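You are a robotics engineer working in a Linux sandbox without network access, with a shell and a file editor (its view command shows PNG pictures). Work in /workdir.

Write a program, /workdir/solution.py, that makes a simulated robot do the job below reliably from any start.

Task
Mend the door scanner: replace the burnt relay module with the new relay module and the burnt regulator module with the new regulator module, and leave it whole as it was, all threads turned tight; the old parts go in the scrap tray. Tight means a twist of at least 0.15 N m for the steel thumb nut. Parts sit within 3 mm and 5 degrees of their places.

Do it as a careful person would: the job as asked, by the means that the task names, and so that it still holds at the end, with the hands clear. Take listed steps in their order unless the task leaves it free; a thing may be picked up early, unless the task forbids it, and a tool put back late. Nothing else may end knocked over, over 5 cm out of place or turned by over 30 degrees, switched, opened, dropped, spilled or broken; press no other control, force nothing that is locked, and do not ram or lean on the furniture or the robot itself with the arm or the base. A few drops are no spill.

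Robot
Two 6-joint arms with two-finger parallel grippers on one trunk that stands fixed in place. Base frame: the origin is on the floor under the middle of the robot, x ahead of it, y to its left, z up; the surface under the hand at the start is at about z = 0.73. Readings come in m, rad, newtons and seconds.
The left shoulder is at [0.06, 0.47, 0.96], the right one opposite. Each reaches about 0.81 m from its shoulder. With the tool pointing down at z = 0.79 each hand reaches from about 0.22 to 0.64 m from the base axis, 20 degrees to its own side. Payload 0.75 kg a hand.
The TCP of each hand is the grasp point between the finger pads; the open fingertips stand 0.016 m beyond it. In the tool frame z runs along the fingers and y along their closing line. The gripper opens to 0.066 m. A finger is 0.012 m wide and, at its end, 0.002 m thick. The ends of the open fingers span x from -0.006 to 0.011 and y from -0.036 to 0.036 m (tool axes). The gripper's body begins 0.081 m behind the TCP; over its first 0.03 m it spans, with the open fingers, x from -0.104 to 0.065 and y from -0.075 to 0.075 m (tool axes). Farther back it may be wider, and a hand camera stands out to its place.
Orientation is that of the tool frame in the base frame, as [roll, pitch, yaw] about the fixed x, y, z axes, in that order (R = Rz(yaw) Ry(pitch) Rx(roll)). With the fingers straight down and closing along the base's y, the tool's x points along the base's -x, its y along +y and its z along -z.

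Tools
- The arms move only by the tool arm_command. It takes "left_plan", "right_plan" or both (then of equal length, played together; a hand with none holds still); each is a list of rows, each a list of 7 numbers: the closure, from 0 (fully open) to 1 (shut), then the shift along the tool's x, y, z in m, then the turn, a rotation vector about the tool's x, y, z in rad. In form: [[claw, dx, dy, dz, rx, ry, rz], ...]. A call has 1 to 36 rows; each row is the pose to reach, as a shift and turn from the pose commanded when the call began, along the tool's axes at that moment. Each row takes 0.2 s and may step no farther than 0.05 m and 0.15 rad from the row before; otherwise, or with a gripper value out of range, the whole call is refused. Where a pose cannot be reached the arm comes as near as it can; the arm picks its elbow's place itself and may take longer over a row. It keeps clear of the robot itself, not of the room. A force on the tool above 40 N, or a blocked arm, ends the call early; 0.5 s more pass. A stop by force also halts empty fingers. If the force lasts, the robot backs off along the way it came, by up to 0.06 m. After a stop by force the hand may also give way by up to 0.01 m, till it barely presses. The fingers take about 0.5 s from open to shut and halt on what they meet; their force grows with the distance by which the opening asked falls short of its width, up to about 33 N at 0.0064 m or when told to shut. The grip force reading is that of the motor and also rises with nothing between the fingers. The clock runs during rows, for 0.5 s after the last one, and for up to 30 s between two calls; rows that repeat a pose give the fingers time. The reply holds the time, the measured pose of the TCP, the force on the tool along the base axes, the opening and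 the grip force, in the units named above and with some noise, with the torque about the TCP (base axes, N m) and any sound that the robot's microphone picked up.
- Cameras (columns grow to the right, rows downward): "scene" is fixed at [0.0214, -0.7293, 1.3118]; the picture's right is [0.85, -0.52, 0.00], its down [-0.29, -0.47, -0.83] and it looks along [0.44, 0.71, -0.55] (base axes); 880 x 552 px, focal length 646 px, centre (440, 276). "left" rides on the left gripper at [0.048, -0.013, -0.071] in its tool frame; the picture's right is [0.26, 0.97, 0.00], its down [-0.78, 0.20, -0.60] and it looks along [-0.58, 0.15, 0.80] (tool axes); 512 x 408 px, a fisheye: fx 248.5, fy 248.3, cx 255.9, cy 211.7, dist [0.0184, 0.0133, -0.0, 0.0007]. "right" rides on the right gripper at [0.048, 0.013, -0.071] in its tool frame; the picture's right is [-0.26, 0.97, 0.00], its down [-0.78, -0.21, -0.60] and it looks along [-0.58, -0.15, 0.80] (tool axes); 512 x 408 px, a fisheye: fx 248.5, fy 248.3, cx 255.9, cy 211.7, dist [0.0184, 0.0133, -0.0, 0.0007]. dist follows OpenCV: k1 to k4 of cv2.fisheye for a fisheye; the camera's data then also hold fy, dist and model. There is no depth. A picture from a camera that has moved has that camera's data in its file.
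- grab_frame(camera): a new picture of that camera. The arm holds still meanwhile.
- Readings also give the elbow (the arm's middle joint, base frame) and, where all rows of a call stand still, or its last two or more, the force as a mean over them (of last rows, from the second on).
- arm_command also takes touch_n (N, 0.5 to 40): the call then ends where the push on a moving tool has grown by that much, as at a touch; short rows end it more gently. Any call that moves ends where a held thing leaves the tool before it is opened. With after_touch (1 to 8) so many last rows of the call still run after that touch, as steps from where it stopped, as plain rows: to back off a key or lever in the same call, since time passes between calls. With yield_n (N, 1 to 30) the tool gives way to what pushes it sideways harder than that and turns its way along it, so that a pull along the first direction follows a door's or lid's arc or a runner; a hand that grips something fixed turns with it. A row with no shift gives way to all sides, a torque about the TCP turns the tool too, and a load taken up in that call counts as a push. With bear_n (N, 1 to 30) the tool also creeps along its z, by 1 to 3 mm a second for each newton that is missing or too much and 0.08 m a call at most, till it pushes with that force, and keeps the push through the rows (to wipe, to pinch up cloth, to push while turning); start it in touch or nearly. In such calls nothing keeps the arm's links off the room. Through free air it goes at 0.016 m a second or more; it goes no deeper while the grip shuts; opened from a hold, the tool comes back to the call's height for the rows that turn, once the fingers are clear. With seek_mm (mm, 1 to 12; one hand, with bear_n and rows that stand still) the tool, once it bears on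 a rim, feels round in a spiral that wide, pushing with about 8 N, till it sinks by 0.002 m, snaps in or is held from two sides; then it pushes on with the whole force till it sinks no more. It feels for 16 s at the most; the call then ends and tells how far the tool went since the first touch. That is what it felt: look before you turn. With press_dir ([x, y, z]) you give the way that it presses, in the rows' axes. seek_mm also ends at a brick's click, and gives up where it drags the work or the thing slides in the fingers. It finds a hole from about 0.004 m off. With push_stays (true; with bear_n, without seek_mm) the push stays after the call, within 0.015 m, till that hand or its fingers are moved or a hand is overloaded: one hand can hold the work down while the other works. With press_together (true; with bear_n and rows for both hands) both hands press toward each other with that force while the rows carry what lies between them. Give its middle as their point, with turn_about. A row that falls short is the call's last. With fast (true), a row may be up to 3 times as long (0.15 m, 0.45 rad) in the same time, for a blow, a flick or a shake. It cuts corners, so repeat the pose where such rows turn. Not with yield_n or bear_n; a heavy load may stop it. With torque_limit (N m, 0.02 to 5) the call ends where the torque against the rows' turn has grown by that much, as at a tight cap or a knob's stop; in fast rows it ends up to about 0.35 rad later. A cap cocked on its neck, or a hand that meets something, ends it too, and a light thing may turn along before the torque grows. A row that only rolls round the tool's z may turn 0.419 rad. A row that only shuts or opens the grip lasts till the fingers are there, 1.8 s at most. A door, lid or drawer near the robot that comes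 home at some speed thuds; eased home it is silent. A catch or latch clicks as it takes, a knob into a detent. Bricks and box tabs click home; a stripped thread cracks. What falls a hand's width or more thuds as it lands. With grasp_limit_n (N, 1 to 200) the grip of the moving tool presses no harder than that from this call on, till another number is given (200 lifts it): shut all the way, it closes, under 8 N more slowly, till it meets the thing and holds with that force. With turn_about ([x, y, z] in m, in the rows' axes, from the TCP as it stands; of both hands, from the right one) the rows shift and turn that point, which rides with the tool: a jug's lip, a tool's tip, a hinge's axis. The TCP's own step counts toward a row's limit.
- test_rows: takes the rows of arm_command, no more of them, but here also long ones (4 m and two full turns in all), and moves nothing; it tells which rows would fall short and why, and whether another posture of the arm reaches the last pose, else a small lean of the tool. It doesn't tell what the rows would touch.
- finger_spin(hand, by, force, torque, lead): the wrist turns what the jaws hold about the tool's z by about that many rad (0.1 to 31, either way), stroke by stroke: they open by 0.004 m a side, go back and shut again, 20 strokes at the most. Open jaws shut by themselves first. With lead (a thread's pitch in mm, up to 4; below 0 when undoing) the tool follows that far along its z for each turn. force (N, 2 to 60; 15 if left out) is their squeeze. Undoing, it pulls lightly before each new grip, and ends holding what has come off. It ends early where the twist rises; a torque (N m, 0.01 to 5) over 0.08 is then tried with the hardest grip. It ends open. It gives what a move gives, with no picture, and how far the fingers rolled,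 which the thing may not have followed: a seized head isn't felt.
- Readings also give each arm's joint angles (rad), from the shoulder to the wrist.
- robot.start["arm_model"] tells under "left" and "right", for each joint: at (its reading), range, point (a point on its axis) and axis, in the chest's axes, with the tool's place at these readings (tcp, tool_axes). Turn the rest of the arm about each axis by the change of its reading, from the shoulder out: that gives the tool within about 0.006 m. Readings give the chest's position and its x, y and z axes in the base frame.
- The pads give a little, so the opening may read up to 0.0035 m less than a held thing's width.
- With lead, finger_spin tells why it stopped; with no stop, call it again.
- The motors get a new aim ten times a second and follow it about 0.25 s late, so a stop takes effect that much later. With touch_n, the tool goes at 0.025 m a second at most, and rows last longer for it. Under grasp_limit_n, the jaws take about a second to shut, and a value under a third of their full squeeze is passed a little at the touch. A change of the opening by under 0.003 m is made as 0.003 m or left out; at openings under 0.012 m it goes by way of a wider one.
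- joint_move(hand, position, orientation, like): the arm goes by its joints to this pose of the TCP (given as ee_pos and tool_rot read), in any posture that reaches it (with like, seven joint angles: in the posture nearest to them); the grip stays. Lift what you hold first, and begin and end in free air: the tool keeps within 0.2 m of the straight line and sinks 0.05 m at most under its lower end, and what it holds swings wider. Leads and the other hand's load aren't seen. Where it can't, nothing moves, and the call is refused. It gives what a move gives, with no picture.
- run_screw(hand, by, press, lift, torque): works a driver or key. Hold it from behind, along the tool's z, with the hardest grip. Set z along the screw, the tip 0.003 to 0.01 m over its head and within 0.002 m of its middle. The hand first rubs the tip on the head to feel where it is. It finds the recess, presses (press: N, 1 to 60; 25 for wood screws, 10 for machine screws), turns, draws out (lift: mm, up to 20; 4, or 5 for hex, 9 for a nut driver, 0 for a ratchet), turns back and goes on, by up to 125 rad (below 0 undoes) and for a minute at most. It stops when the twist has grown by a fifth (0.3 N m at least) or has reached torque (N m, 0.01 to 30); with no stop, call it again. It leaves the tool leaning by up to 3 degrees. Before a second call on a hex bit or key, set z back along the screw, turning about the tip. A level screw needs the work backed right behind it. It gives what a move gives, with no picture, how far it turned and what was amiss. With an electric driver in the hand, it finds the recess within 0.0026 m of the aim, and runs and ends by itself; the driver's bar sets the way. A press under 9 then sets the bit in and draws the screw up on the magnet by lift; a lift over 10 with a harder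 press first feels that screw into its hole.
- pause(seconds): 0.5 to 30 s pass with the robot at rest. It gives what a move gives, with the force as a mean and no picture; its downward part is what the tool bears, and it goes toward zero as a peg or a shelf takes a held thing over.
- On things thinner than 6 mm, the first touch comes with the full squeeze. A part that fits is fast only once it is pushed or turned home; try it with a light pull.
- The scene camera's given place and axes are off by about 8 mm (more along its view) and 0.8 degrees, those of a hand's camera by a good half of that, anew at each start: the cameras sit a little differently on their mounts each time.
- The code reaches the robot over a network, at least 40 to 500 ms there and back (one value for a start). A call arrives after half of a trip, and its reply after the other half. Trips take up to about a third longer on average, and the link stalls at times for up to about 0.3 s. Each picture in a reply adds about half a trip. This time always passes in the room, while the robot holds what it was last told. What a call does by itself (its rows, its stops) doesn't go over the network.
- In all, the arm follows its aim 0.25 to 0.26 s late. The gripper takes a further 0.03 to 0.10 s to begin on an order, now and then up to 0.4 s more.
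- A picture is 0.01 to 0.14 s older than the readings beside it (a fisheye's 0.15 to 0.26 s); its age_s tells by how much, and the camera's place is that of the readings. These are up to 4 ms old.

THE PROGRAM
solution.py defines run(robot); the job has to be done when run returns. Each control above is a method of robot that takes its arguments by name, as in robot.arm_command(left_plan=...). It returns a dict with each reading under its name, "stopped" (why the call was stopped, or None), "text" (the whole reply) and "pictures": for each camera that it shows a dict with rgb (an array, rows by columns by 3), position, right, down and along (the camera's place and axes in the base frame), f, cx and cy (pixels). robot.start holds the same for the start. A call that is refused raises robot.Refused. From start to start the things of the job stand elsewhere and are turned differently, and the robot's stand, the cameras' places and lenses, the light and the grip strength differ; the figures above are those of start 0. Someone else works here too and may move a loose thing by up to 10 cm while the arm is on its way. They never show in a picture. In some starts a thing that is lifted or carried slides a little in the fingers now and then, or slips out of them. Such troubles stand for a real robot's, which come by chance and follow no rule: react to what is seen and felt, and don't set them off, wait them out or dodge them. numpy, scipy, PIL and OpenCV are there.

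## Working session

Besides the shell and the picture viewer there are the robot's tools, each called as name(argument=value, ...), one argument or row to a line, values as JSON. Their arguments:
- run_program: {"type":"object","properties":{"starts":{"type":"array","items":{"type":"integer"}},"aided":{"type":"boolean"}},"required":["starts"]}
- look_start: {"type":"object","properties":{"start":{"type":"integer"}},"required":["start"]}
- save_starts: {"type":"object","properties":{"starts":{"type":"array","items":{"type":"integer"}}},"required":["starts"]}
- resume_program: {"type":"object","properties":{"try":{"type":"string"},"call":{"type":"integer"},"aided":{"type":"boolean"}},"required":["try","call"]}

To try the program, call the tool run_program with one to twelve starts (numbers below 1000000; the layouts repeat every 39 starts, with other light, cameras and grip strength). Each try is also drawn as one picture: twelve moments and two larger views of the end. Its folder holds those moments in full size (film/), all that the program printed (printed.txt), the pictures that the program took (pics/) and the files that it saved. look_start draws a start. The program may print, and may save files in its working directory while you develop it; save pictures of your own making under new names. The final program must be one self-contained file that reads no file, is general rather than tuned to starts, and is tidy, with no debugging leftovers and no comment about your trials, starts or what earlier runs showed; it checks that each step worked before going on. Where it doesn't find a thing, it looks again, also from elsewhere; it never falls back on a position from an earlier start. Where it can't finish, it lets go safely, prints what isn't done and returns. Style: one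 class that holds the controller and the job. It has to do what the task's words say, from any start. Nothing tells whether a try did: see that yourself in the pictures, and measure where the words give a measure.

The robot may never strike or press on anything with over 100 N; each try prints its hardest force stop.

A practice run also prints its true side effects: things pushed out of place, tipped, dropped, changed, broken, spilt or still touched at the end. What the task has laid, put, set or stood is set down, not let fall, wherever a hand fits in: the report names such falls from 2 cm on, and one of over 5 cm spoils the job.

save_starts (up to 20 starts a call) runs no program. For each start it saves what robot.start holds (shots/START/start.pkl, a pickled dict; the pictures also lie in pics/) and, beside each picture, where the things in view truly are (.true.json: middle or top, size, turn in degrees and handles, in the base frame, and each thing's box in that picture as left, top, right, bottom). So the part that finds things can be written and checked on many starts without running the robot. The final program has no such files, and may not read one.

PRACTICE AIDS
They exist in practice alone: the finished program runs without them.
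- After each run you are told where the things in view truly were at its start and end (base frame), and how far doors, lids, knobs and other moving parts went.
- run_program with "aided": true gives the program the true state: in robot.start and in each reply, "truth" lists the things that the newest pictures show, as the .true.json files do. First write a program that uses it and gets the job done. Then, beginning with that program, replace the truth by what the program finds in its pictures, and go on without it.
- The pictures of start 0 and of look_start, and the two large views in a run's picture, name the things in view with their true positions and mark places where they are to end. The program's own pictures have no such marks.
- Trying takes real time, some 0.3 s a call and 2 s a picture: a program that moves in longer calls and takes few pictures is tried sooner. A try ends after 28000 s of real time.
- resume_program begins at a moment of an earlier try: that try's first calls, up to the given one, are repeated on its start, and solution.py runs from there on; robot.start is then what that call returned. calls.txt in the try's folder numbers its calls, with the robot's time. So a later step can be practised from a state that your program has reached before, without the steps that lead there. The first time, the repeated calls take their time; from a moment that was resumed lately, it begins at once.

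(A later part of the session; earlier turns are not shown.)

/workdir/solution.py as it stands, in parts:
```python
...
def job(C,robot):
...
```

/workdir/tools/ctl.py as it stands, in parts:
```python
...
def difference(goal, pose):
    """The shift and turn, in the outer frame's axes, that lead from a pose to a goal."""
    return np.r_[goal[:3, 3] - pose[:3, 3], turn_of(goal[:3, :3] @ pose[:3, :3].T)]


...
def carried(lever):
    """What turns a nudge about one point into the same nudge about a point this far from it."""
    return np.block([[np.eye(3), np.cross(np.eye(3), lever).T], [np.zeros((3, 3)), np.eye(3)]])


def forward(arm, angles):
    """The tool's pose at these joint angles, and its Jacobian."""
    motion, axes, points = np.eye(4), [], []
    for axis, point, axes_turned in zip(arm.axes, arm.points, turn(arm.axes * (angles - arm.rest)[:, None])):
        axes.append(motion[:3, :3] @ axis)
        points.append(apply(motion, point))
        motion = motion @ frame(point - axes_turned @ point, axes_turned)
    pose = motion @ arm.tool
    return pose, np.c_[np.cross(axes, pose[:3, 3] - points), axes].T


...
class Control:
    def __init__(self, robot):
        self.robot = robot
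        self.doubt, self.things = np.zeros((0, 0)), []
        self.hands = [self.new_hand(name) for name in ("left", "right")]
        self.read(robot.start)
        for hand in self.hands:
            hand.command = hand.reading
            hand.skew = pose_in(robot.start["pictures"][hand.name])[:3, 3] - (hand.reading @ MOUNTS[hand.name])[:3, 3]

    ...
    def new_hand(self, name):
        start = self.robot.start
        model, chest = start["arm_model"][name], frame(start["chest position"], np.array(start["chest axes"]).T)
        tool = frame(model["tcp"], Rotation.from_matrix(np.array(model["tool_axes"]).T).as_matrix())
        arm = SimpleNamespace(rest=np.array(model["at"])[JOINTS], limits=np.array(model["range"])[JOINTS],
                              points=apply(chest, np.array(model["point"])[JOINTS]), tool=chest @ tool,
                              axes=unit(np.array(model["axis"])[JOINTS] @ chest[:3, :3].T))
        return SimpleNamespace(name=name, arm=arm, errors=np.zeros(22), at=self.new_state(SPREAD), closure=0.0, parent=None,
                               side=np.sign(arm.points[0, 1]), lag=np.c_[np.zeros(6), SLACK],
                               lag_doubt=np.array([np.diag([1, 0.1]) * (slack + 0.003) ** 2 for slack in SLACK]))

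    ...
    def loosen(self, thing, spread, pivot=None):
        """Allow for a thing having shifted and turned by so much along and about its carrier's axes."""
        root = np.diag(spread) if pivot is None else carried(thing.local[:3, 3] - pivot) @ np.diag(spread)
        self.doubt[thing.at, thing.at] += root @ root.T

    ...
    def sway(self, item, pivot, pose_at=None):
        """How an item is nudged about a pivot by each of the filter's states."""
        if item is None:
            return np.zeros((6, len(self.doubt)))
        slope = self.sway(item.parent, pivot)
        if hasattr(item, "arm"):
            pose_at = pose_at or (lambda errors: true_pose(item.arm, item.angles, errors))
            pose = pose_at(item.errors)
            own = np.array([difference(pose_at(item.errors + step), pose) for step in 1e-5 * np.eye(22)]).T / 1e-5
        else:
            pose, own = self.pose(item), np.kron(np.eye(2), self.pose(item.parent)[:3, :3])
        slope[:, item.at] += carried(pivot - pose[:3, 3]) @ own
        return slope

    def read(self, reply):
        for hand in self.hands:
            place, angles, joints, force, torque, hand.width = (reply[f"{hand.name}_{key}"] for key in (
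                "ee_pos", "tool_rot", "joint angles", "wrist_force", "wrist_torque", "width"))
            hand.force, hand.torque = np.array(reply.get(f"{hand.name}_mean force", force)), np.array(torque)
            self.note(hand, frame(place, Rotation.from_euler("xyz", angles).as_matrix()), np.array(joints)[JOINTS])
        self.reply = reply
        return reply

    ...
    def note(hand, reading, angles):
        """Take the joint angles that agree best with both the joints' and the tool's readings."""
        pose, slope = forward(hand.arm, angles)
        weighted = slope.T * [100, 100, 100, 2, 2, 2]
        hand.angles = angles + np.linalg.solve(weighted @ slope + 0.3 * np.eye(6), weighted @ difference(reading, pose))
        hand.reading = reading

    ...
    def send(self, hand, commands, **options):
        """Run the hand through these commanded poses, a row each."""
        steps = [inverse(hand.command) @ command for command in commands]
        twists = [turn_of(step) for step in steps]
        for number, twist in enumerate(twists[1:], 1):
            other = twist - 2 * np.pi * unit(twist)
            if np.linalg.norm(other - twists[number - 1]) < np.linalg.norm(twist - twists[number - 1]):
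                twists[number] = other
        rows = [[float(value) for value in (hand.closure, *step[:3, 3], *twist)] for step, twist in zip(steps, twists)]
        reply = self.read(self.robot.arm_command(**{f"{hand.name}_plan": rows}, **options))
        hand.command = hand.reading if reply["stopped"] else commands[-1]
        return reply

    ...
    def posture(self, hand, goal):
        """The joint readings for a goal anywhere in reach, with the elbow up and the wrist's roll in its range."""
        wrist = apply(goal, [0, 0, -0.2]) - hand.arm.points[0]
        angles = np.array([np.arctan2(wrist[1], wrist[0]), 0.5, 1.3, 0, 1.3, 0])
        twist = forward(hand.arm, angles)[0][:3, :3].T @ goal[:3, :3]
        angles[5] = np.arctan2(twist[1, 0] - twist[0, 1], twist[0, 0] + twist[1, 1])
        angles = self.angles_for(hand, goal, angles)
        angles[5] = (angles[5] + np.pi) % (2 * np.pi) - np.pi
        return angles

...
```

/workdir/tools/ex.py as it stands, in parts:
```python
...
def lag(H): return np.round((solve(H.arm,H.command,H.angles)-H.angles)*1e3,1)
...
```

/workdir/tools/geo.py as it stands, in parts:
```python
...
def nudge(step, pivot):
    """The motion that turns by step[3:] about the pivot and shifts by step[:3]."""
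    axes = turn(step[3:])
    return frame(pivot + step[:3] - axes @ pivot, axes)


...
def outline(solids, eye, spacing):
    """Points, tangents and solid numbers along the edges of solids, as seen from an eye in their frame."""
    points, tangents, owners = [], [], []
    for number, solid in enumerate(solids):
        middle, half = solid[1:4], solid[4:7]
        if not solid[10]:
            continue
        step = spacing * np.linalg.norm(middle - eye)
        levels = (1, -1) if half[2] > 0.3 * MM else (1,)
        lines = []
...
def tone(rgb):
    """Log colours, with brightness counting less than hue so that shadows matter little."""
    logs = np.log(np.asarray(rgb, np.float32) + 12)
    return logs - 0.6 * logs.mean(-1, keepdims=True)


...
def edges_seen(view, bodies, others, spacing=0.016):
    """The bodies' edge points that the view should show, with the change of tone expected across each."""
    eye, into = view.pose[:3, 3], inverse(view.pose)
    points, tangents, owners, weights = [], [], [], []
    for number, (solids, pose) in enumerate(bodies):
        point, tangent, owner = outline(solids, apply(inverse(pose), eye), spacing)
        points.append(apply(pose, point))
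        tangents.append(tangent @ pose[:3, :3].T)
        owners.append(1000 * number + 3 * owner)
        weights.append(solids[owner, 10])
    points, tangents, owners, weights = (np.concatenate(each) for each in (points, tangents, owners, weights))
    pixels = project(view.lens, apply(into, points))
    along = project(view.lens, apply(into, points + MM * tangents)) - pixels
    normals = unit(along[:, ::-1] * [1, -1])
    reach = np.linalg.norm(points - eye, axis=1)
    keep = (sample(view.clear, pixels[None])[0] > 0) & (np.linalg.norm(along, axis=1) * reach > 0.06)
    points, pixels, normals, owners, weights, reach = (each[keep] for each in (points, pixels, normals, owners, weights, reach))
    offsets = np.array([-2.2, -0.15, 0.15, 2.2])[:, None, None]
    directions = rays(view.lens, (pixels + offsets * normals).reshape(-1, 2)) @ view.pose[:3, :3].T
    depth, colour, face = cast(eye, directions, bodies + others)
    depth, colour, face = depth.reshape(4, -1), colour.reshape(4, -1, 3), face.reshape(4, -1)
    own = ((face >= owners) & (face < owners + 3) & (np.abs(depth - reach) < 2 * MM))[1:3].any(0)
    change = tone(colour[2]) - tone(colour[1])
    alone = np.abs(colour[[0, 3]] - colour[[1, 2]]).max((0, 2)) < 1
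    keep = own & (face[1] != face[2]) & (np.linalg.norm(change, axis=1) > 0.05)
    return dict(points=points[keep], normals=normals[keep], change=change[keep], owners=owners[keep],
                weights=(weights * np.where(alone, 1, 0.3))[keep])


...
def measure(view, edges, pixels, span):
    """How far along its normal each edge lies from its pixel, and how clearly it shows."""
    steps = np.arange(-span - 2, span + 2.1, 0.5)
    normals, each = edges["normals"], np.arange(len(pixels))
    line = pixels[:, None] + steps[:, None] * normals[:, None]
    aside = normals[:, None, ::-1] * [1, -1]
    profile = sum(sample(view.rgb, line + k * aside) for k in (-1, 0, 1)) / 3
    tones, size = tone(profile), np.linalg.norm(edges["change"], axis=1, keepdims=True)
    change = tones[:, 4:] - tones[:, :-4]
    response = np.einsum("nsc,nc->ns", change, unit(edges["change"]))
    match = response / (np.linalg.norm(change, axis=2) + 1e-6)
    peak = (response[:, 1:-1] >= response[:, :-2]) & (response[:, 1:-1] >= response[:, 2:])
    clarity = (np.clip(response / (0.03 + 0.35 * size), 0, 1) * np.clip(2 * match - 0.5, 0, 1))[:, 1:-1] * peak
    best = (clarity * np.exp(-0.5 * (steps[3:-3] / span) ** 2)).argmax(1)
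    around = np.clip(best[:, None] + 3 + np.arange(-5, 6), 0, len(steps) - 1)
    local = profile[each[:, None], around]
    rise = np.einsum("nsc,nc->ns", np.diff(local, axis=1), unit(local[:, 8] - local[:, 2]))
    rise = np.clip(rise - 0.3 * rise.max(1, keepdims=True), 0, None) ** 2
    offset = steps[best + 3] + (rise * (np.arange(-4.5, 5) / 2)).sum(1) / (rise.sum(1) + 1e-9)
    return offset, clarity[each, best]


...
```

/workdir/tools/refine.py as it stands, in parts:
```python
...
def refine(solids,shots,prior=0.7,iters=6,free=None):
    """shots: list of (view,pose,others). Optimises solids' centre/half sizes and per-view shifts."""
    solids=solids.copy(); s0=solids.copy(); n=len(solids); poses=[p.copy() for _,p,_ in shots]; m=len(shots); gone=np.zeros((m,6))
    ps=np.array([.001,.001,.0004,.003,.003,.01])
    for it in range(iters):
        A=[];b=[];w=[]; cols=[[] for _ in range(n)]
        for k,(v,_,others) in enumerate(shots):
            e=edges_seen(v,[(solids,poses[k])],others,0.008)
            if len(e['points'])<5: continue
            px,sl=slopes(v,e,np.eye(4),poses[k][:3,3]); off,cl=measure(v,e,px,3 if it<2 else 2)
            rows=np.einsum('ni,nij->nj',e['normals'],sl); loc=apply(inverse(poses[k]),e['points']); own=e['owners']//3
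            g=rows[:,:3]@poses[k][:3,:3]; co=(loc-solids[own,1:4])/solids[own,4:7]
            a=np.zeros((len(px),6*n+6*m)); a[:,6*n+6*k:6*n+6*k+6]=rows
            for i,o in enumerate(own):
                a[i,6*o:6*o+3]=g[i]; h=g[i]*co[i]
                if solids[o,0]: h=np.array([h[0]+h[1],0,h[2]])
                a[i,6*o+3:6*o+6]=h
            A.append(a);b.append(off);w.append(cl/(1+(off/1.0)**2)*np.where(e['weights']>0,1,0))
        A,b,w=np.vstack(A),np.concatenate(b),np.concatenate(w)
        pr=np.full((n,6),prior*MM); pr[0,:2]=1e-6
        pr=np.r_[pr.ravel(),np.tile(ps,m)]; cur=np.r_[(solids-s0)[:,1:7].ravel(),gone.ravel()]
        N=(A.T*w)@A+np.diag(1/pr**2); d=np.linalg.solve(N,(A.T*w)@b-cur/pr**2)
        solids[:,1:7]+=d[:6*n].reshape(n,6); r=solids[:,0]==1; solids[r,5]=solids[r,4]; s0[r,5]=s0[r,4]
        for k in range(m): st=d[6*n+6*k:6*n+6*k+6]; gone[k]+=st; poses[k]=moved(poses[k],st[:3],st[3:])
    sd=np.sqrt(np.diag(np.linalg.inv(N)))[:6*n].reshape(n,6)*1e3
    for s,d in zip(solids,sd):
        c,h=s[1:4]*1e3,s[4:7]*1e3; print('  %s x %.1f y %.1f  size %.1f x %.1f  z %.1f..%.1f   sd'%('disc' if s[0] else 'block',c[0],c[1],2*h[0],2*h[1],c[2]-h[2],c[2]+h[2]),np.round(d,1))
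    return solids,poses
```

View /workdir/view/m1.png

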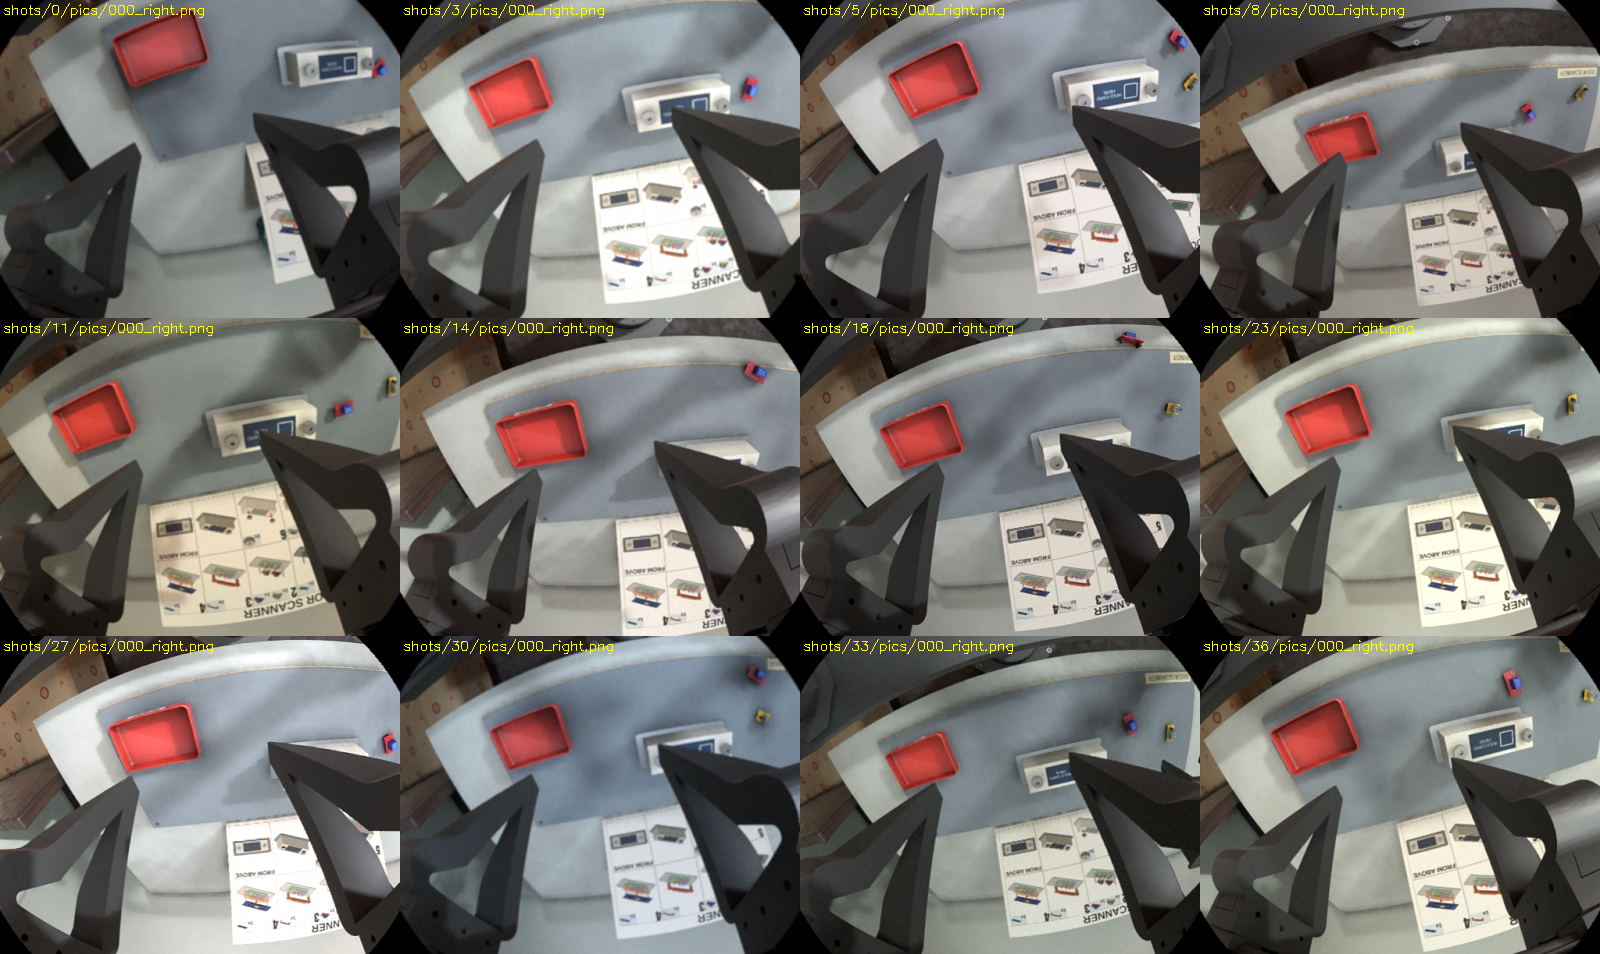

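```bash
mkdir -p /workdir/src; cd /workdir/src; cat > 1_geo.py <<'EOF'
"""Mend the door scanner: swap its two burnt modules for the new ones and close it up again.

The arms are soft and their readings are off, so all fine work goes by the hand cameras: models of the parts are
fitted to the edges in each picture, and one Kalman filter keeps the parts' poses together with the arms' errors.
A hand's pose is that of the point midway between its fingertips.
"""
from itertools import product
from types import SimpleNamespace

import cv2
import numpy as np
from scipy.linalg import block_diag
from scipy.spatial.transform import Rotation

MM = 0.001
UP = np.array([0.0, 0.0, 1.0])
DOWN = np.diag([-1.0, 1.0, -1.0])
BOARD_TOP = 0.741
BOARD_COLOUR = (110, 125, 140)


# Poses

def turn(vector):
    return Rotation.from_rotvec(vector).as_matrix()


def turn_of(matrix):
    return Rotation.from_matrix(matrix[:3, :3]).as_rotvec()


def yaw_of(pose):
    return np.arctan2(pose[1, 0] - pose[0, 1], pose[0, 0] + pose[1, 1])


def frame(place=(0, 0, 0), axes=np.eye(3)):
    pose = np.eye(4)
    pose[:3, :3], pose[:3, 3] = axes, place
    return pose


def standing(place, yaw=0.0, height=BOARD_TOP):
    return frame((place[0], place[1], height), turn(yaw * UP))


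def inverse(pose):
    return frame(-pose[:3, :3].T @ pose[:3, 3], pose[:3, :3].T)


def apply(pose, points):
    return np.asarray(points) @ pose[:3, :3].T + pose[:3, 3]


def unit(vectors):
    return vectors / (np.linalg.norm(vectors, axis=-1, keepdims=True) + 1e-12)


def nudge(step, pivot):
    """The motion that turns by step[3:] about the pivot and shifts by step[:3]."""
    axes = turn(step[3:])
    return frame(pivot + step[:3] - axes @ pivot, axes)


def moved(pose, shift, twist=(0, 0, 0)):
    return nudge(np.r_[shift, twist], pose[:3, 3]) @ pose


def raised(pose, height):
    return moved(pose, height * UP)


def difference(goal, pose):
    """The shift and turn, in the outer frame's axes, that lead from a pose to a goal."""
    return np.r_[goal[:3, 3] - pose[:3, 3], turn_of(goal[:3, :3] @ pose[:3, :3].T)]


def carried(lever):
    """What turns a nudge about one point into the same nudge about a point this far from it."""
    return np.block([[np.eye(3), np.cross(np.eye(3), lever).T], [np.zeros((3, 3)), np.eye(3)]])


# Shapes. A solid is a row: round or not, middle, half sizes, colour, and the weight of its edges in a fit, which is
# negative for bare metal, whose brightness can't be foretold. A body is a pair of solids and their pose.

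def block(x, y, across, along, foot, top, colour=(0, 0, 0), weight=1):
    return [0, *(MM * np.array([x, y, (foot + top) / 2, across / 2, along / 2, (top - foot) / 2])), *colour, weight]


def disc(x, y, diameter, foot, top, colour, weight=1):
    return [1, *block(x, y, diameter, diameter, foot, top, colour, weight)[1:]]


def bounds(bodies):
    """The lowest and the highest corner of the upright box round bodies."""
    signs = np.array(list(product((-1, 1), repeat=3)))[:, None]
    points = np.vstack([apply(pose, solids[:, 1:4] + signs * solids[:, 4:7]).reshape(-1, 3) for solids, pose in bodies])
    return points.min(0), points.max(0)


def gap_between(box, other):
    return np.maximum(other[0] - box[1], box[0] - other[1])[..., :2].max(-1)


def cast(eye, directions, bodies):
    """Depth, colour and face number of what rays meet first among bodies."""
    count = len(directions)
    depth, colour, face = np.full(count, np.inf), np.full((count, 3), BOARD_COLOUR, float), np.full(count, -1)
    for number, (solids, pose) in enumerate(bodies):
        origin = (apply(inverse(pose), eye) - solids[:, 1:4])[None]
        way = (directions @ pose[:3, :3] + 1e-12)[:, None]
        middle, half = -origin / way, solids[:, 4:7] / np.abs(way)
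        near, far = middle - half, middle + half
        discs = solids[:, 0] == 1
        flat = (way[..., :2] ** 2).sum(-1)
        closest = -(origin[:, discs, :2] * way[..., :2]).sum(-1) / flat
        chord = closest ** 2 - ((origin[:, discs, :2] ** 2).sum(-1) - solids[discs, 4] ** 2) / flat
        chord = np.where(chord > 0, np.sqrt(np.abs(chord)), -1)
        near[:, discs, :2], far[:, discs, :2] = (closest - chord)[..., None], (closest + chord)[..., None]
        enter = near.max(-1)
        enter[(enter > far.min(-1)) | (enter < 0)] = np.inf
        first, each = enter.argmin(1), np.arange(count)
        side, nearer = near[each, first].argmax(-1), enter[each, first] < depth
        depth[nearer] = enter[each, first][nearer]
        colour[nearer] = (solids[first, 7:10] * np.where(side == 2, 1, 0.7)[:, None])[nearer]
        face[nearer] = (1000 * number + 3 * first + side)[nearer]
    return depth, colour, face


def outline(solids, eye, spacing):
    """Points, tangents and solid numbers along the edges of solids, as seen from an eye in their frame."""
    points, tangents, owners = [], [], []
    for number, solid in enumerate(solids):
        middle, half = solid[1:4], solid[4:7]
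        step = spacing * np.linalg.norm(middle - eye)
        levels = (1, -1) if half[2] > 0.3 * MM else (1,)
        lines = []
        if solid[0]:
            angle = np.linspace(0, 2 * np.pi, max(10, int(2 * np.pi * half[0] / step)), endpoint=False)
            ring = np.c_[np.cos(angle), np.sin(angle), 0 * angle]
            for level in levels:
                points.append(middle + half * (ring + level * UP))
                tangents.append(np.cross(UP, ring))
            towards = eye - middle
            spread = np.arccos(half[0] / max(half[0], np.hypot(*towards[:2])))
            for angle in np.arctan2(towards[1], towards[0]) + np.array([-spread, spread]):
                lines.append(([np.cos(angle), np.sin(angle), 0], 2))
        else:
            for a in (-1, 1):
                lines += [([0, a, level], 0) for level in levels] + [([a, 0, level], 1) for level in levels]
                lines += [([a, b, 0], 2) for b in (-1, 1)]
        for corner, axis in lines:
            count = min(int(2 * half[axis] / step + 0.3), 40)
            along = (np.arange(count) + 0.7) / (count + 0.4) * 2 - 1
            points.append(middle + half * (corner + along[:, None] * np.eye(3)[axis]))
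            tangents.append(np.tile(np.eye(3)[axis], (count, 1)))
        owners += [number] * (sum(map(len, points)) - len(owners))
    return np.vstack(points), np.vstack(tangents), np.array(owners, int)


# Pictures

def project(lens, points):
    """Pixels of points given in a fisheye's frame."""
    side = np.hypot(points[:, 0], points[:, 1]) + 1e-12
    angle = np.arctan2(side, points[:, 2])
    radius = angle * np.polyval([*lens["dist"][::-1], 1], angle ** 2)
    return points[:, :2] * (radius / side)[:, None] * [lens["f"], lens["fy"]] + [lens["cx"], lens["cy"]]


def rays(lens, pixels):
    """Unit rays in a fisheye's frame through pixels."""
    flat = (pixels - [lens["cx"], lens["cy"]]) / [lens["f"], lens["fy"]]
    angle = radius = np.linalg.norm(flat, axis=1) + 1e-12
    for _ in range(8):
        angle = radius / np.polyval([*lens["dist"][::-1], 1], angle ** 2)
    return np.c_[flat * (np.sin(angle) / radius)[:, None], np.cos(angle)]


def pixels_of(view, points):
    return project(view.lens, apply(inverse(view.pose), points))


def tone(rgb):
    """Log colours, with brightness counting less than hue so that shadows matter little."""
    logs = np.log(np.asarray(rgb, np.float32) + 12)
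    return logs - 0.6 * logs.mean(-1, keepdims=True)


def sample(image, pixels):
    pixels = pixels.astype(np.float32)
    return cv2.remap(image, pixels[..., 0], pixels[..., 1], cv2.INTER_LINEAR, borderMode=cv2.BORDER_REPLICATE)


def contrast(change, expected):
    """The part of a change of tone that is as expected, and the size expected; where none is, any change will do."""
    size = np.linalg.norm(expected, axis=-1)
    along = np.where(size > 0, (change * unit(expected)).sum(-1), np.linalg.norm(change, axis=-1))
    return along, np.where(size > 0, size, 0.3)


def edges_seen(view, bodies, others, spacing=0.016):
    """The bodies' edge points that the view should show, with the change of tone expected across each."""
    eye, found = view.pose[:3, 3], []
    for number, (solids, pose) in enumerate(bodies):
        point, tangent, owner = outline(solids, apply(inverse(pose), eye), spacing)
        found.append((apply(pose, point), tangent @ pose[:3, :3].T, 1000 * number + 3 * owner, solids[owner, 10]))
    points, tangents, owners, weights = map(np.concatenate, zip(*found))
    pixels = pixels_of(view, points)
    along = pixels_of(view, points + MM * tangents) - pixels
    normals, reach = unit(along[:, ::-1] * [1, -1]), np.linalg.norm(points - eye, axis=1)
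    beside = pixels + np.array([-2.2, -0.15, 0.15, 2.2])[:, None, None] * normals
    depth, colour, face = cast(eye, rays(view.lens, beside.reshape(-1, 2)) @ view.pose[:3, :3].T, bodies + others)
    depth, colour, face = depth.reshape(4, -1), colour.reshape(4, -1, 3), face.reshape(4, -1)
    own = ((face >= owners) & (face < owners + 3) & (np.abs(depth - reach) < 2 * MM))[1:3].any(0)
    change = (tone(colour[2]) - tone(colour[1])) * (weights > 0)[:, None]
    alone = np.abs(colour[[0, 3]] - colour[[1, 2]]).max((0, 2)) < 1
    keep = own & (face[1] != face[2]) & ((np.linalg.norm(change, axis=1) > 0.05) | (weights < 0))
    keep &= (sample(view.clear, pixels[None])[0] > 0) & (np.linalg.norm(along, axis=1) * reach > 0.06)
    return SimpleNamespace(points=points[keep], normals=normals[keep], change=change[keep], owners=owners[keep],
                           weights=(np.abs(weights) * np.where(alone, 1, 0.3))[keep])


def edges_of(view, bodies, others):
    """The edges of bodies that move as one among others, as a function of their motion."""
    return lambda motion: edges_seen(view, [(solids, motion @ pose) for solids, pose in bodies], others)


def slopes(view, points, pivot):
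    """Pixels of points, and how they shift with each part of a nudge."""
    pixels = pixels_of(view, points)
    shifted = [pixels_of(view, apply(nudge(step, pivot), points)) for step in 1e-5 * np.eye(6)]
    return pixels, (np.stack(shifted, -1) - pixels[..., None]) / 1e-5


def measure(view, edges, pixels, span):
    """How far along its normal each edge lies from its pixel, and how clearly it shows."""
    steps = np.arange(-span - 2, span + 2.1, 0.5)
    each = np.arange(len(pixels))
    line = pixels[:, None] + steps[:, None] * edges.normals[:, None]
    aside = edges.normals[:, None, ::-1] * [1, -1]
    profile = sum(sample(view.rgb, line + k * aside) for k in (-1, 0, 1)) / 3
    change = tone(profile[:, 4:]) - tone(profile[:, :-4])
    response, size = contrast(change, edges.change[:, None])
    match = response / (np.linalg.norm(change, axis=2) + 1e-6)
    peak = (response[:, 1:-1] >= response[:, :-2]) & (response[:, 1:-1] >= response[:, 2:])
    clarity = (np.clip(response / (0.03 + 0.35 * size), 0, 1) * np.clip(2 * match - 0.5, 0, 1))[:, 1:-1] * peak
    best = (clarity * np.exp(-0.5 * (steps[3:-3] / span) ** 2)).argmax(1)
    local = profile[each[:, None], np.clip(best[:, None] + 3 + np.arange(-5, 6), 0, len(steps) - 1)]
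    rise = np.einsum("nsc,nc->ns", np.diff(local, axis=1), unit(local[:, 8] - local[:, 2]))
    rise = np.clip(rise - 0.3 * rise.max(1, keepdims=True), 0, None) ** 2
    offset = steps[best + 3] + (rise * (np.arange(-4.5, 5) / 2)).sum(1) / (rise.sum(1) + 1e-9)
    return offset, clarity[each, best]


def search(view, edges, pivot, root):
    """The nudge, among those that the spread allows, that lays the edges best on the picture."""
    rng = np.random.default_rng(0)
    pixels, slope = slopes(view, edges.points, pivot)
    width = np.sqrt(((slope @ root) ** 2).sum((1, 2)).mean())
    best, scale = np.zeros((1, 6)), 1.0
    while width * scale > 1.2:
        blur = np.clip(width * scale / 5, 1, 3)
        tries = best[rng.integers(len(best), size=1000)] + scale * rng.normal(size=(1000, 6))
        tries[:len(best)] = best
        few = rng.permutation(len(pixels))[:200]
        smooth = cv2.GaussianBlur(view.tones, (0, 0), blur)
        spots = pixels[few] + np.tensordot(tries @ root.T, slope[few], (1, 2))
        across = (0.7 + blur) * edges.normals[few]
        response, size = contrast(sample(smooth, spots + across) - sample(smooth, spots - across), edges.change[few])
        score = np.clip(response / (0.03 + 0.5 * size), -0.2, 1) @ edges.weights[few] / edges.weights[few].sum()
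        best = tries[np.argsort(0.004 * (tries ** 2).sum(1) - score)[:15]]
        scale *= 0.55
    return root @ best[0]


def fit(view, model, pivot, root, motion=None):
    """Move a model till its edges lie on the view's picture, beginning with the given motion or with a search.

    root is a square root of the covariance of the nudge about the pivot. Returns the motion, the share of the edges
    found in place (None if they are out of sight), and the covariance that is left.
    """
    unseen = np.eye(4), None, root @ root.T
    if motion is None:
        edges = model(np.eye(4))
        if len(edges.points) < 12:
            return unseen
        motion = nudge(search(view, edges, pivot, root), pivot)
    for spans in ((4, 3, 3), (2.5, 2, 2)):
        edges, start = model(motion), inverse(motion)
        if len(edges.points) < 12:
            return unseen
        for span in spans:
            pixels, slope = slopes(view, apply(motion @ start, edges.points), apply(motion, pivot))
            offsets, found = measure(view, edges, pixels, span)
            rows = np.einsum("ni,nij->nj", edges.normals, slope) @ root
            gone = np.linalg.solve(root, np.r_[apply(motion, pivot) - pivot, turn_of(motion)])
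            step = np.zeros(6)
            for _ in range(5):
                weighted = rows.T * edges.weights * found / (1 + ((offsets - rows @ step) / (0.35 * span)) ** 2) ** 2
                normal = weighted @ rows + np.eye(6)
                step = np.linalg.solve(normal, weighted @ offsets - gone)
            motion = nudge(root @ step, apply(motion, pivot)) @ motion
    share = np.average(found * (np.abs(offsets - rows @ step) < 1), weights=edges.weights)
    return motion, share, root @ np.linalg.inv(normal) @ root.T


def look_alikes(view, bodies, area, count=3):
    """The likenesses and poses of the spots in an area of the board that best match the bodies' colours from above."""
    low, high = bounds(bodies)
    cell, eye = np.linalg.norm(high[:2]) / 12, 50 * UP
    across = cell * np.arange(-16, 17)
    directions = unit(np.array(list(product(across, across, [0]))) - eye)
    depth, _, face = cast(eye, directions, bodies)
    height = BOARD_TOP + eye[2] - np.median(depth[face >= 0])
    xs, ys = (np.arange(first - 8 * cell, last + 8 * cell, cell) for first, last in zip(*area))
    grid = np.stack(np.meshgrid(xs, ys, [height], indexing="ij"), -1)[:, :, 0]
    pixels = pixels_of(view, grid.reshape(-1, 3)).reshape(len(xs), len(ys), 2)
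    clear = sample(view.clear, pixels) > 0
    if not clear.any():
        return []
    tones = sample(cv2.GaussianBlur(view.tones, (0, 0), 0.3 * view.lens["f"] * cell / (view.pose[2, 3] - height)), pixels)
    tones = (tones - np.median(tones[clear], axis=0)) * clear[..., None]
    yaws, scores = np.arange(24) * np.pi / 12, []
    for yaw in yaws:
        _, colour, face = cast(eye, directions @ turn(yaw * UP), bodies)
        support = cv2.dilate((face >= 0).reshape(33, 33).astype(np.float32), np.ones((7, 7)))
        support /= support.sum()
        pattern = tone(colour).reshape(33, 33, 3)
        pattern -= np.tensordot(support, pattern)
        own = np.tensordot(support, pattern ** 2).sum()
        shared = sum(cv2.filter2D(tones[..., k], -1, support * pattern[..., k]) for k in range(3))
        seen = cv2.filter2D((tones ** 2).sum(2), -1, support) - (cv2.filter2D(tones, -1, support) ** 2).sum(2)
        scores.append(shared / np.sqrt(own * (seen + 0.2 * own)))
    best, found = np.max(scores, 0) * clear, []
    for _ in range(count):
        spot = np.unravel_index(best.argmax(), best.shape)
        found.append((best[spot], standing(grid[spot], yaws[np.argmax([score[spot] for score in scores])])))
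        best[np.linalg.norm(grid - grid[spot], axis=2) < 8 * cell] = 0
    return found


EOF
cat > 2_arm.py <<'EOF'
# The arms

JOINTS = [0, 1, 3, 4, 5, 6]
TIPS = frame((0.0033, 0, 0.0163))
WRIST = np.array([-0.0033, 0, -0.2163])
OPEN = 0.066
MOUNTS = {"left": frame((0.0447, -0.0128, -0.0871), turn((-0.544, -0.4188, 1.2642))),
          "right": frame((0.0447, 0.0128, -0.0871), turn((-0.4485, -0.5824, 1.7594)))}
FINGER_EDGES = MM * np.array([[(2.7, 0.1, 0.1), (-2.9, 0, -0.1)], [(-6, 0.3, -3.2), (-24.5, 5.4, -55.2)],
                              [(13.1, 18, -39.4), (5.5, 2.8, -2.6)]])
FINGER_HULLS = [MM * np.array([(5.7, 0, 0.7), (5.7, 2, 0.7), (-5.3, 0, 0.7), (-28, 6, -66), (16, 23, -51), (16, 4, -51)]),
                MM * np.array([(x, y, z) for x, z in ((15, -40), (22, -49), (21, -62), (7, -94), (-27, -94), (-27, -66))
                               for y in (3, 30)])]
# An arm's errors: its stand (6), its joints' zeros (6), their sag (4) and its camera's mount (6)
ERROR_SPREAD = np.array([0.01] * 3 + [0.004, 0.004, 0.05] + [0.02] * 3 + [0.04] * 3 + [0.02] * 4
                        + [0.004, 0.003, 0.005] + [0.005] * 3)
WOBBLE = np.array([0.0004] * 3 + [0.003] * 3)
# By joint: N m for each rad of lag, the lag that friction causes, and how much that lag varies
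STIFFNESS = np.array([80, 330, 230, 50, 100, 10])
SLACK = np.array([0.002, 0.014, 0.006, 0.002, 0.004, 0.004])
JERK = np.array([0.001, 0.002, 0.004, 0.002, 0.003, 0.003])


def forward(arm, angles):
    """The hand's pose at these joint angles, and its Jacobian."""
    motion, axes, points = np.eye(4), [], []
    for axis, point, axes_turned in zip(arm.axes, arm.points, turn(arm.axes * (angles - arm.rest)[:, None])):
        axes.append(motion[:3, :3] @ axis)
        points.append(apply(motion, point))
        motion = motion @ frame(point - axes_turned @ point, axes_turned)
    pose = motion @ arm.tips
    return pose, np.c_[np.cross(axes, pose[:3, 3] - points), axes].T


def stretch(arm, pose):
    """The way from the shoulder to the wrist."""
    return apply(pose, WRIST) - arm.points[1]


def solve(arm, goal, angles):
    """Joint angles near the given ones that bring the hand nearest to a goal."""
    way = stretch(arm, goal)
    goal = moved(goal, unit(way) * min(0, 0.597 - np.linalg.norm(way)))
    for _ in range(40):
        pose, slope = forward(arm, angles)
        step = np.linalg.solve(slope.T @ slope + 1e-5 * np.eye(6), slope.T @ difference(goal, pose))
        angles = angles + step * min(1, 0.4 / (np.abs(step).max() + 1e-12))
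        angles[2] = max(angles[2], 0.22)
        if np.abs(step).max() < 1e-5:
            break
    return angles


def true_pose(arm, angles, errors):
    """Where the hand truly is at these joint readings, given the arm's errors."""
    pose, slope = forward(arm, angles)
    lever = slope[2] + np.cross(slope[3:].T, -0.116 * pose[:3, 2])[:, 2]
    sag = np.r_[0, errors[12:16] * lever[1:5], 0]
    return nudge(errors[:6], np.array([0.45, 0, 0.78])) @ forward(arm, angles + errors[6:12] + sag)[0]


def mount(hand, errors):
    return moved(MOUNTS[hand.name], errors[16:19], errors[19:22])


def camera_pose(picture):
    axes = np.array([picture["right"], picture["down"], picture["along"]]).T
    return frame(picture["position"], Rotation.from_matrix(axes).as_matrix())


def finger_edges(view, pose, width):
    """The fingers' outline, as a function of their motion."""
    points, tangents = [], []
    for side in (1, -1):
        for (first, last), count in zip(FINGER_EDGES * [1, side, 1] + [0, side * width / 2, 0], (5, 22, 18)):
            points.append(np.linspace(first, last, count))
            tangents.append(np.tile(side * unit(first - last), (count, 1)))
    points, tangents = np.vstack(points), np.vstack(tangents)
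    along = pixels_of(view, apply(pose, points + MM * tangents)) - pixels_of(view, apply(pose, points))
    change = np.tile(tone([130, 135, 140]) - tone([45, 45, 45]), (len(points), 1))
    return lambda motion: SimpleNamespace(points=apply(motion @ pose, points), normals=unit(along[:, ::-1] * [1, -1]),
                                          change=change, weights=np.ones(len(points)))


def hand_solids(width):
    width = width / MM
    return np.array([block(0, 0, 14, width + 10, -15, 0), block(-2, 0, 30, width + 28, -35, -15),
                     block(-3, 0, 48, width + 56, -97, -35), block(0, 0, 60, 150, -130, -97),
                     block(-23, 0, 169, 50, -130, -97)])


def grasp_at(point, yaw, lean):
    """The pose of a hand that points down at a point, turned by yaw and leaning about its closing line."""
    return frame(point + 5 * MM * abs(np.sin(lean)) * UP, turn(yaw * UP) @ turn((0, lean, 0)) @ DOWN)


# The parts, in mm. hold: where the fingertips take a part; width: the opening that then reads; seat: its place on the
# back plate; mouth: how far over its seat it first meets its studs or sockets.

def part(solids, hold=(0, 0, 0), width=0, seat=(0, 0, 0), mouth=0, weight=0):
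    return dict(solids=np.array(solids, float), hold=MM * np.array(hold), width=MM * width,
                seat=frame(MM * np.array(seat)), mouth=MM * mouth, weight=weight)


def relay(board, cube, weight):
    return part([block(0, 0, 26, 48, 8, 9.6, board, weight), block(1.8, 0, 15.6, 19.6, 9.6, 24, cube, weight),
                 block(0, 18.5, 8.1, 5.6, 0, 8, BLACK, weight), block(0, -18.5, 13.2, 5.6, 0, 8, BLACK, weight)],
                (1.8, 0, 12), 14.4, (0, 28, 10), 7.8)


def regulator(board, sink, can, weight):
    return part([block(0, 0, 24, 42, 8, 9.6, board, weight), block(2.1, 3.1, 15, 18, 9.6, 24, sink, -0.3 * weight),
                 disc(3.1, -13, 7.5, 9.6, 21, can, 0.5 * weight), block(0, 15.5, 15.7, 5.6, 0, 8, BLACK, weight),
                 block(0, -15.5, 5.6, 5.6, 0, 8, BLACK, weight)], (2.1, 3.1, 12), 13.7, (0, -29, 10), 7.8)


def thumb_nut(y):
    return part([disc(0, 0, 22, 0, 14, STEEL, -0.5), disc(0, 0, 5.5, 14, 14.1, (60, 60, 60), 2)],
                (0, 0, 4), 21.6, (0, y, 60), 11)


BLACK, CHARRED, STEEL, RED, ORANGE = (25, 25, 25), (45, 42, 42), (150, 150, 155), (190, 45, 45), (220, 110, 30)
SOCKETS = ((46.5, 12.3), (9.5, 17), (-13.5, 19.9), (-44.5, 9.5))
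PARTS = {
    "scanner": part([block(0, 0, 76, 196, 0, 6, (160, 170, 190)), block(0, 0, 46, 114, 6, 9.5, (20, 100, 60))]
                    + [disc(0, y, 5, 6, 71, STEEL, -0.3) for y in (-66, 66)]
                    + [block(0, y, across, 9, 9.5, 17.5, (45, 45, 48)) for y, across in SOCKETS],
                    (0, 0, 38), 57.2, weight=6.4),
    "burnt relay": relay((70, 45, 42), CHARRED, 0.3),
    "burnt regulator": regulator((70, 60, 42), CHARRED, CHARRED, 0.3),
    "new relay": relay((170, 30, 35), (45, 75, 190), 1),
    "new regulator": regulator((200, 165, 40), STEEL, (70, 70, 130), 1),
    "clamp": part([block(0, 0, 18, 148, 29, 33, ORANGE), block(0, 0, 15, 90, 33, 39, ORANGE, 0.5)]
                  + [disc(0, y, 12, 0, 29, ORANGE, 0.5) for y in (-66, 66)], (0, 0, 28), 17.1, (0, 0, 6), 65),
    "coil board": part([block(0, 0, 44, 152, 7, 9, (35, 60, 160)), block(0, 0, 14, 24, 9, 15, (175, 175, 160))]
                       + [disc(0, y, 12, 0, 7, BLACK, 0) for y in (-66, 66)], (0, 0, 10.3), 13, (0, 0, 39), 32),
    "cover": part([block(0, 0, 58, 170, 0, 54, (215, 215, 205)), block(0, 0, 44, 90, 54, 54.1, (35, 60, 100))],
                  (0, 0, 39), 57.2, (0, 0, 6), 13.7),
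    "left nut": thumb_nut(66),
    "right nut": thumb_nut(-66),
    "scrap tray": part([block(0, 0, 94, 144, 0, 4, RED, 0.3)] + [block(x, 0, 3, 150, 0, 28, RED) for x in (-48.5, 48.5)]
                       + [block(0, y, 100, 3, 0, 28, RED) for y in (-73.5, 73.5)]),
}
PITCH = 1 * MM
THREAD = 6 * MM
TIGHT = 0.15

# The work
AREA = np.array([[0.2, -0.55], [0.64, 0.55]])
BOARD = np.array([[-0.165, -0.39], [0.135, 0.39]])
WORK_X = 0.375
FLAT = np.array([1, 1, 0, 0, 0, 12.0])
IN_HAND = np.array([0.002, 0.0004, 0.0015, 0.012, 0.04, 0.012])
SURE = 0.35
MARGIN = 0.012
ROLL = 2.8
LEAN = 0.45
FIRM, LIGHT = 200, 14


EOF
cat > 3_ctl.py <<'EOF'
class Mender:
    """The controller and the job. A step that goes wrong raises RuntimeError and is tried again with free hands."""

    def __init__(self, robot):
        self.robot = robot
        self.doubt = np.zeros((0, 0))
        self.hands = [self.new_hand(name) for name in ("left", "right")]
        self.things = {name: self.new_thing(name) for name in PARTS}
        self.scanner, self.tray = self.things["scanner"], self.things["scrap tray"]
        for thing in self.things.values():
            if thing.mouth and not thing.name.startswith("new"):
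                thing.parent, thing.lost = self.scanner, False
        self.home = self.work_place = None
        self.read(robot.start)
        for hand in self.hands:
            hand.command = hand.reading
            hand.skew = camera_pose(robot.start["pictures"][hand.name])[:3, 3] - (hand.reading @ MOUNTS[hand.name])[:3, 3]

    # What is known: the errors of both arms and the pose of each thing on what carries it

    def new_state(self, spread):
        self.doubt = block_diag(self.doubt, np.diag(spread ** 2))
        return slice(len(self.doubt) - len(spread), len(self.doubt))

    def new_hand(self, name):
        start = self.robot.start
        model, chest = start["arm_model"][name], frame(start["chest position"], np.array(start["chest axes"]).T)
        tool = frame(model["tcp"], Rotation.from_matrix(np.array(model["tool_axes"]).T).as_matrix())
        arm = SimpleNamespace(rest=np.array(model["at"])[JOINTS], points=apply(chest, np.array(model["point"])[JOINTS]),
                              axes=unit(np.array(model["axis"])[JOINTS] @ chest[:3, :3].T), tips=chest @ tool @ TIPS)
        return SimpleNamespace(name=name, arm=arm, side=np.sign(arm.points[0, 1]), parent=None, opening=OPEN, resting=False,
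                               errors=np.zeros(22), at=self.new_state(ERROR_SPREAD), lag=np.c_[np.zeros(6), SLACK],
                               lag_doubt=np.array([np.diag([1, 0.1]) * (slack + 0.003) ** 2 for slack in SLACK]))

    def new_thing(self, name):
        return SimpleNamespace(name=name, local=PARTS[name]["seat"], parent=None, lost=True,
                               at=self.new_state(np.zeros(6)), **PARTS[name])

    def pose(self, item):
        if item is None:
            return np.eye(4)
        if hasattr(item, "arm"):
            return true_pose(item.arm, item.angles, item.errors)
        return self.pose(item.parent) @ item.local

    def camera(self, hand, errors):
        return true_pose(hand.arm, hand.angles, errors) @ mount(hand, errors)

    def rides(self, thing, carrier):
        return thing is carrier or (thing is not None and self.rides(thing.parent, carrier))

    def bodies(self, carrier, pose=None):
        """The bodies of all that rides on a carrier, where it is or if it had this pose."""
        motion = np.eye(4) if pose is None else pose @ inverse(self.pose(carrier))
        return [(each.solids, motion @ self.pose(each)) for each in self.things.values() if self.rides(each, carrier)]

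    def others(self, *carriers):
        return [(each.solids, self.pose(each)) for each in self.things.values()
                if not (each.lost or getattr(each.parent, "lost", False) or any(self.rides(each, one) for one in carriers))]

    def held(self, hand):
        return next((thing for thing in self.things.values() if thing.parent is hand), None)

    def loosen(self, thing, spread, pivot=None):
        """Allow for a thing having shifted and turned by so much along and about its carrier's axes."""
        root = np.diag(spread) if pivot is None else carried(thing.local[:3, 3] - pivot) @ np.diag(spread)
        self.doubt[thing.at, thing.at] += root @ root.T

    def attach(self, thing, parent, local, spread, pivot=None):
        thing.parent, thing.local = parent, local
        self.doubt[thing.at], self.doubt[:, thing.at] = 0, 0
        self.loosen(thing, spread, pivot)

    def sway(self, item, pivot, pose_at=None):
        """How an item is nudged about a pivot by each of the filter's states."""
        if item is None:
            return np.zeros((6, len(self.doubt)))
        slope = self.sway(item.parent, pivot)
        if hasattr(item, "arm"):
            pose_at = pose_at or (lambda errors: true_pose(item.arm, item.angles, errors))
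            pose = pose_at(item.errors)
            own = np.array([difference(pose_at(item.errors + step), pose) for step in 1e-5 * np.eye(22)]).T / 1e-5
        else:
            pose, own = self.pose(item), np.kron(np.eye(2), self.pose(item.parent)[:3, :3])
        slope[:, item.at] += carried(pivot - pose[:3, 3]) @ own
        return slope

    def read(self, reply):
        for hand in self.hands:
            place, angles, joints, hand.force, hand.torque, hand.width = (reply[f"{hand.name}_{key}"] for key in (
                "ee_pos", "tool_rot", "joint angles", "wrist_force", "wrist_torque", "width"))
            self.note(hand, frame(place, Rotation.from_euler("xyz", angles).as_matrix()) @ TIPS, np.array(joints)[JOINTS])
        return reply

    @staticmethod
    def note(hand, reading, angles):
        """Take the joint angles that agree best with both the joints' and the tool's readings."""
        pose, slope = forward(hand.arm, angles)
        weighted = slope.T * [100, 100, 100, 2, 2, 2]
        hand.angles = angles + np.linalg.solve(weighted @ slope + 0.3 * np.eye(6), weighted @ difference(reading, pose))
        hand.reading = reading

    # Seeing

    def view_of(self, hand, picture):
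        self.note(hand, moved(camera_pose(picture), -hand.skew) @ inverse(MOUNTS[hand.name]), hand.angles)
        rgb = picture["rgb"].astype(np.float32)
        clear = np.pad(np.ones((len(rgb) - 8, rgb.shape[1] - 8), np.uint8), 4)
        rows, columns = np.indices(clear.shape)
        clear[np.hypot(columns - picture["cx"], rows - picture["cy"]) > 1.09 * picture["f"]] = 0
        for side, hull in product((1, -1), FINGER_HULLS):
            corners = apply(inverse(mount(hand, hand.errors)), (hull + [0, hand.width / 2, 0]) * [1, side, 1])
            dense = np.linspace(corners[:, None], corners[None], 6).reshape(-1, 3)
            shape = cv2.convexHull(project(picture, dense).round().astype(np.int32))
            cv2.fillConvexPoly(clear, shape, 0)
            cv2.polylines(clear, [shape], True, 0, 5)
        return SimpleNamespace(hand=hand, rgb=rgb, tones=tone(rgb), lens=picture, clear=clear,
                               pose=self.camera(hand, hand.errors))

    def look(self, hand):
        return self.view_of(hand, self.robot.grab_frame(camera=hand.name)["pictures"][hand.name])

    def learn(self, view, item, model, least, guess=None):
        """Fit the edges of what rides on an item to the view and, if enough are found, correct all that this tells of."""
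        hand, pivot = view.hand, self.pose(item)[:3, 3]
        slope = self.sway(item, pivot) - self.sway(hand, pivot, lambda errors: self.camera(hand, errors))
        wobble = carried(pivot - self.pose(hand)[:3, 3]) * WOBBLE * (0.2 if self.rides(item, hand) else 1)
        spread = slope @ self.doubt @ slope.T + wobble @ wobble.T
        motion, share, left = fit(view, model, pivot, np.linalg.cholesky(spread), guess)
        if (share or 0) < least:
            return False
        gain = self.doubt @ slope.T @ np.linalg.inv(spread)
        step = gain @ np.r_[apply(motion, pivot) - pivot, turn_of(motion)]
        self.doubt = self.doubt - gain @ (spread - left) @ gain.T
        for each in self.hands:
            each.errors = each.errors + step[each.at]
        for each in self.things.values():
            each.local = moved(each.local, *np.split(step[each.at], 2))
        view.pose = self.camera(hand, hand.errors)
        return True

    def see_fingers(self, view):
        return self.learn(view, view.hand, finger_edges(view, self.pose(view.hand), view.hand.width), 0.6)

    def see(self, view, thing, guess=None):
        """Whether the view shows a thing about where it should be."""
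        return self.learn(view, thing, edges_of(view, self.bodies(thing), self.others(thing)), SURE, guess)

    def match(self, view, thing, pose, spread):
        """The share of a thing's edges that the view shows near a pose, and the pose in which it shows them."""
        model = edges_of(view, self.bodies(thing, pose), self.others(thing))
        motion, share, _ = fit(view, model, pose[:3, 3], np.diag(spread))
        return share or 0, motion @ pose

    def either_way(self, view, thing, pose, spread):
        """The best match of a thing near a pose or turned end for end; one with like ends keeps the way it faced."""
        poses = [pose, pose @ frame(axes=turn(np.pi * UP))]
        if not thing.hold[0]:
            poses = [max(poses, key=lambda each: each[:3, 0] @ self.pose(thing)[:3, 0])]
        return max((self.match(view, thing, each, spread) for each in poses), key=lambda found: found[0])

    def find(self, view, thing):
        """Look for a thing all over the board as far as the view shows it."""
        bodies = self.bodies(thing, np.eye(4))
        size = np.linalg.norm(bounds(bodies)[1][:2])
        spread = [size / 8, size / 8, 0.008, 0.05, 0.05, 0.12]
        found = [self.either_way(view, thing, pose, spread) for likeness, pose in look_alikes(view, bodies, AREA)
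                 if likeness > 0.45]
        share, pose = max(found, key=lambda each: each[0], default=(0, None))
        if share < 0.4:
            return False
        if thing.lost:
            ray = pose[:3, 3] - view.pose[:3, 3]
            place = pose[:3, 3] + ray * (BOARD_TOP - pose[2, 3]) / ray[2]
            askew = np.array([0, 0, 0.005, 0.15, 0.15, 0]) * (size < 0.05)
            self.attach(thing, None, standing(place, yaw_of(pose)), 0.015 * FLAT + askew)
        seen = self.see(view, thing, pose @ inverse(self.pose(thing)))
        thing.lost &= not seen
        return seen

    # Moving

    def angles_for(self, hand, goal, angles):
        """The joint readings, near the given ones, at which the hand truly has this pose."""
        for _ in range(2):
            told = forward(hand.arm, angles)[0]
            angles = solve(hand.arm, goal @ inverse(true_pose(hand.arm, angles, hand.errors)) @ told, angles)
        return angles

    def posture(self, hand, goal):
        """The joint readings for a goal anywhere in reach, with the elbow up and the wrist's roll in its range."""
        way = stretch(hand.arm, goal)
        angles = np.array([np.arctan2(way[1], way[0]), 0.5, 1.3, 0, 1.3, 0])
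        angles[5] = yaw_of(forward(hand.arm, angles)[0][:3, :3].T @ goal[:3, :3])
        angles = self.angles_for(hand, goal, angles)
        angles[5] = (angles[5] + np.pi) % (2 * np.pi) - np.pi
        return angles

    def upright(self, hand, point, roll):
        """The pose that points straight down at a point with the wrist at this roll."""
        pose = frame(point, DOWN)
        return moved(pose, np.zeros(3), (self.posture(hand, pose)[5] - roll) * UP)

    def send(self, hand, commands, **options):
        """Run the hand through these commanded poses, a row each."""
        steps = [TIPS @ inverse(hand.command) @ command @ inverse(TIPS) for command in commands]
        rows = [[float(value) for value in (1 - hand.opening / OPEN, *step[:3, 3], *turn_of(step))] for step in steps]
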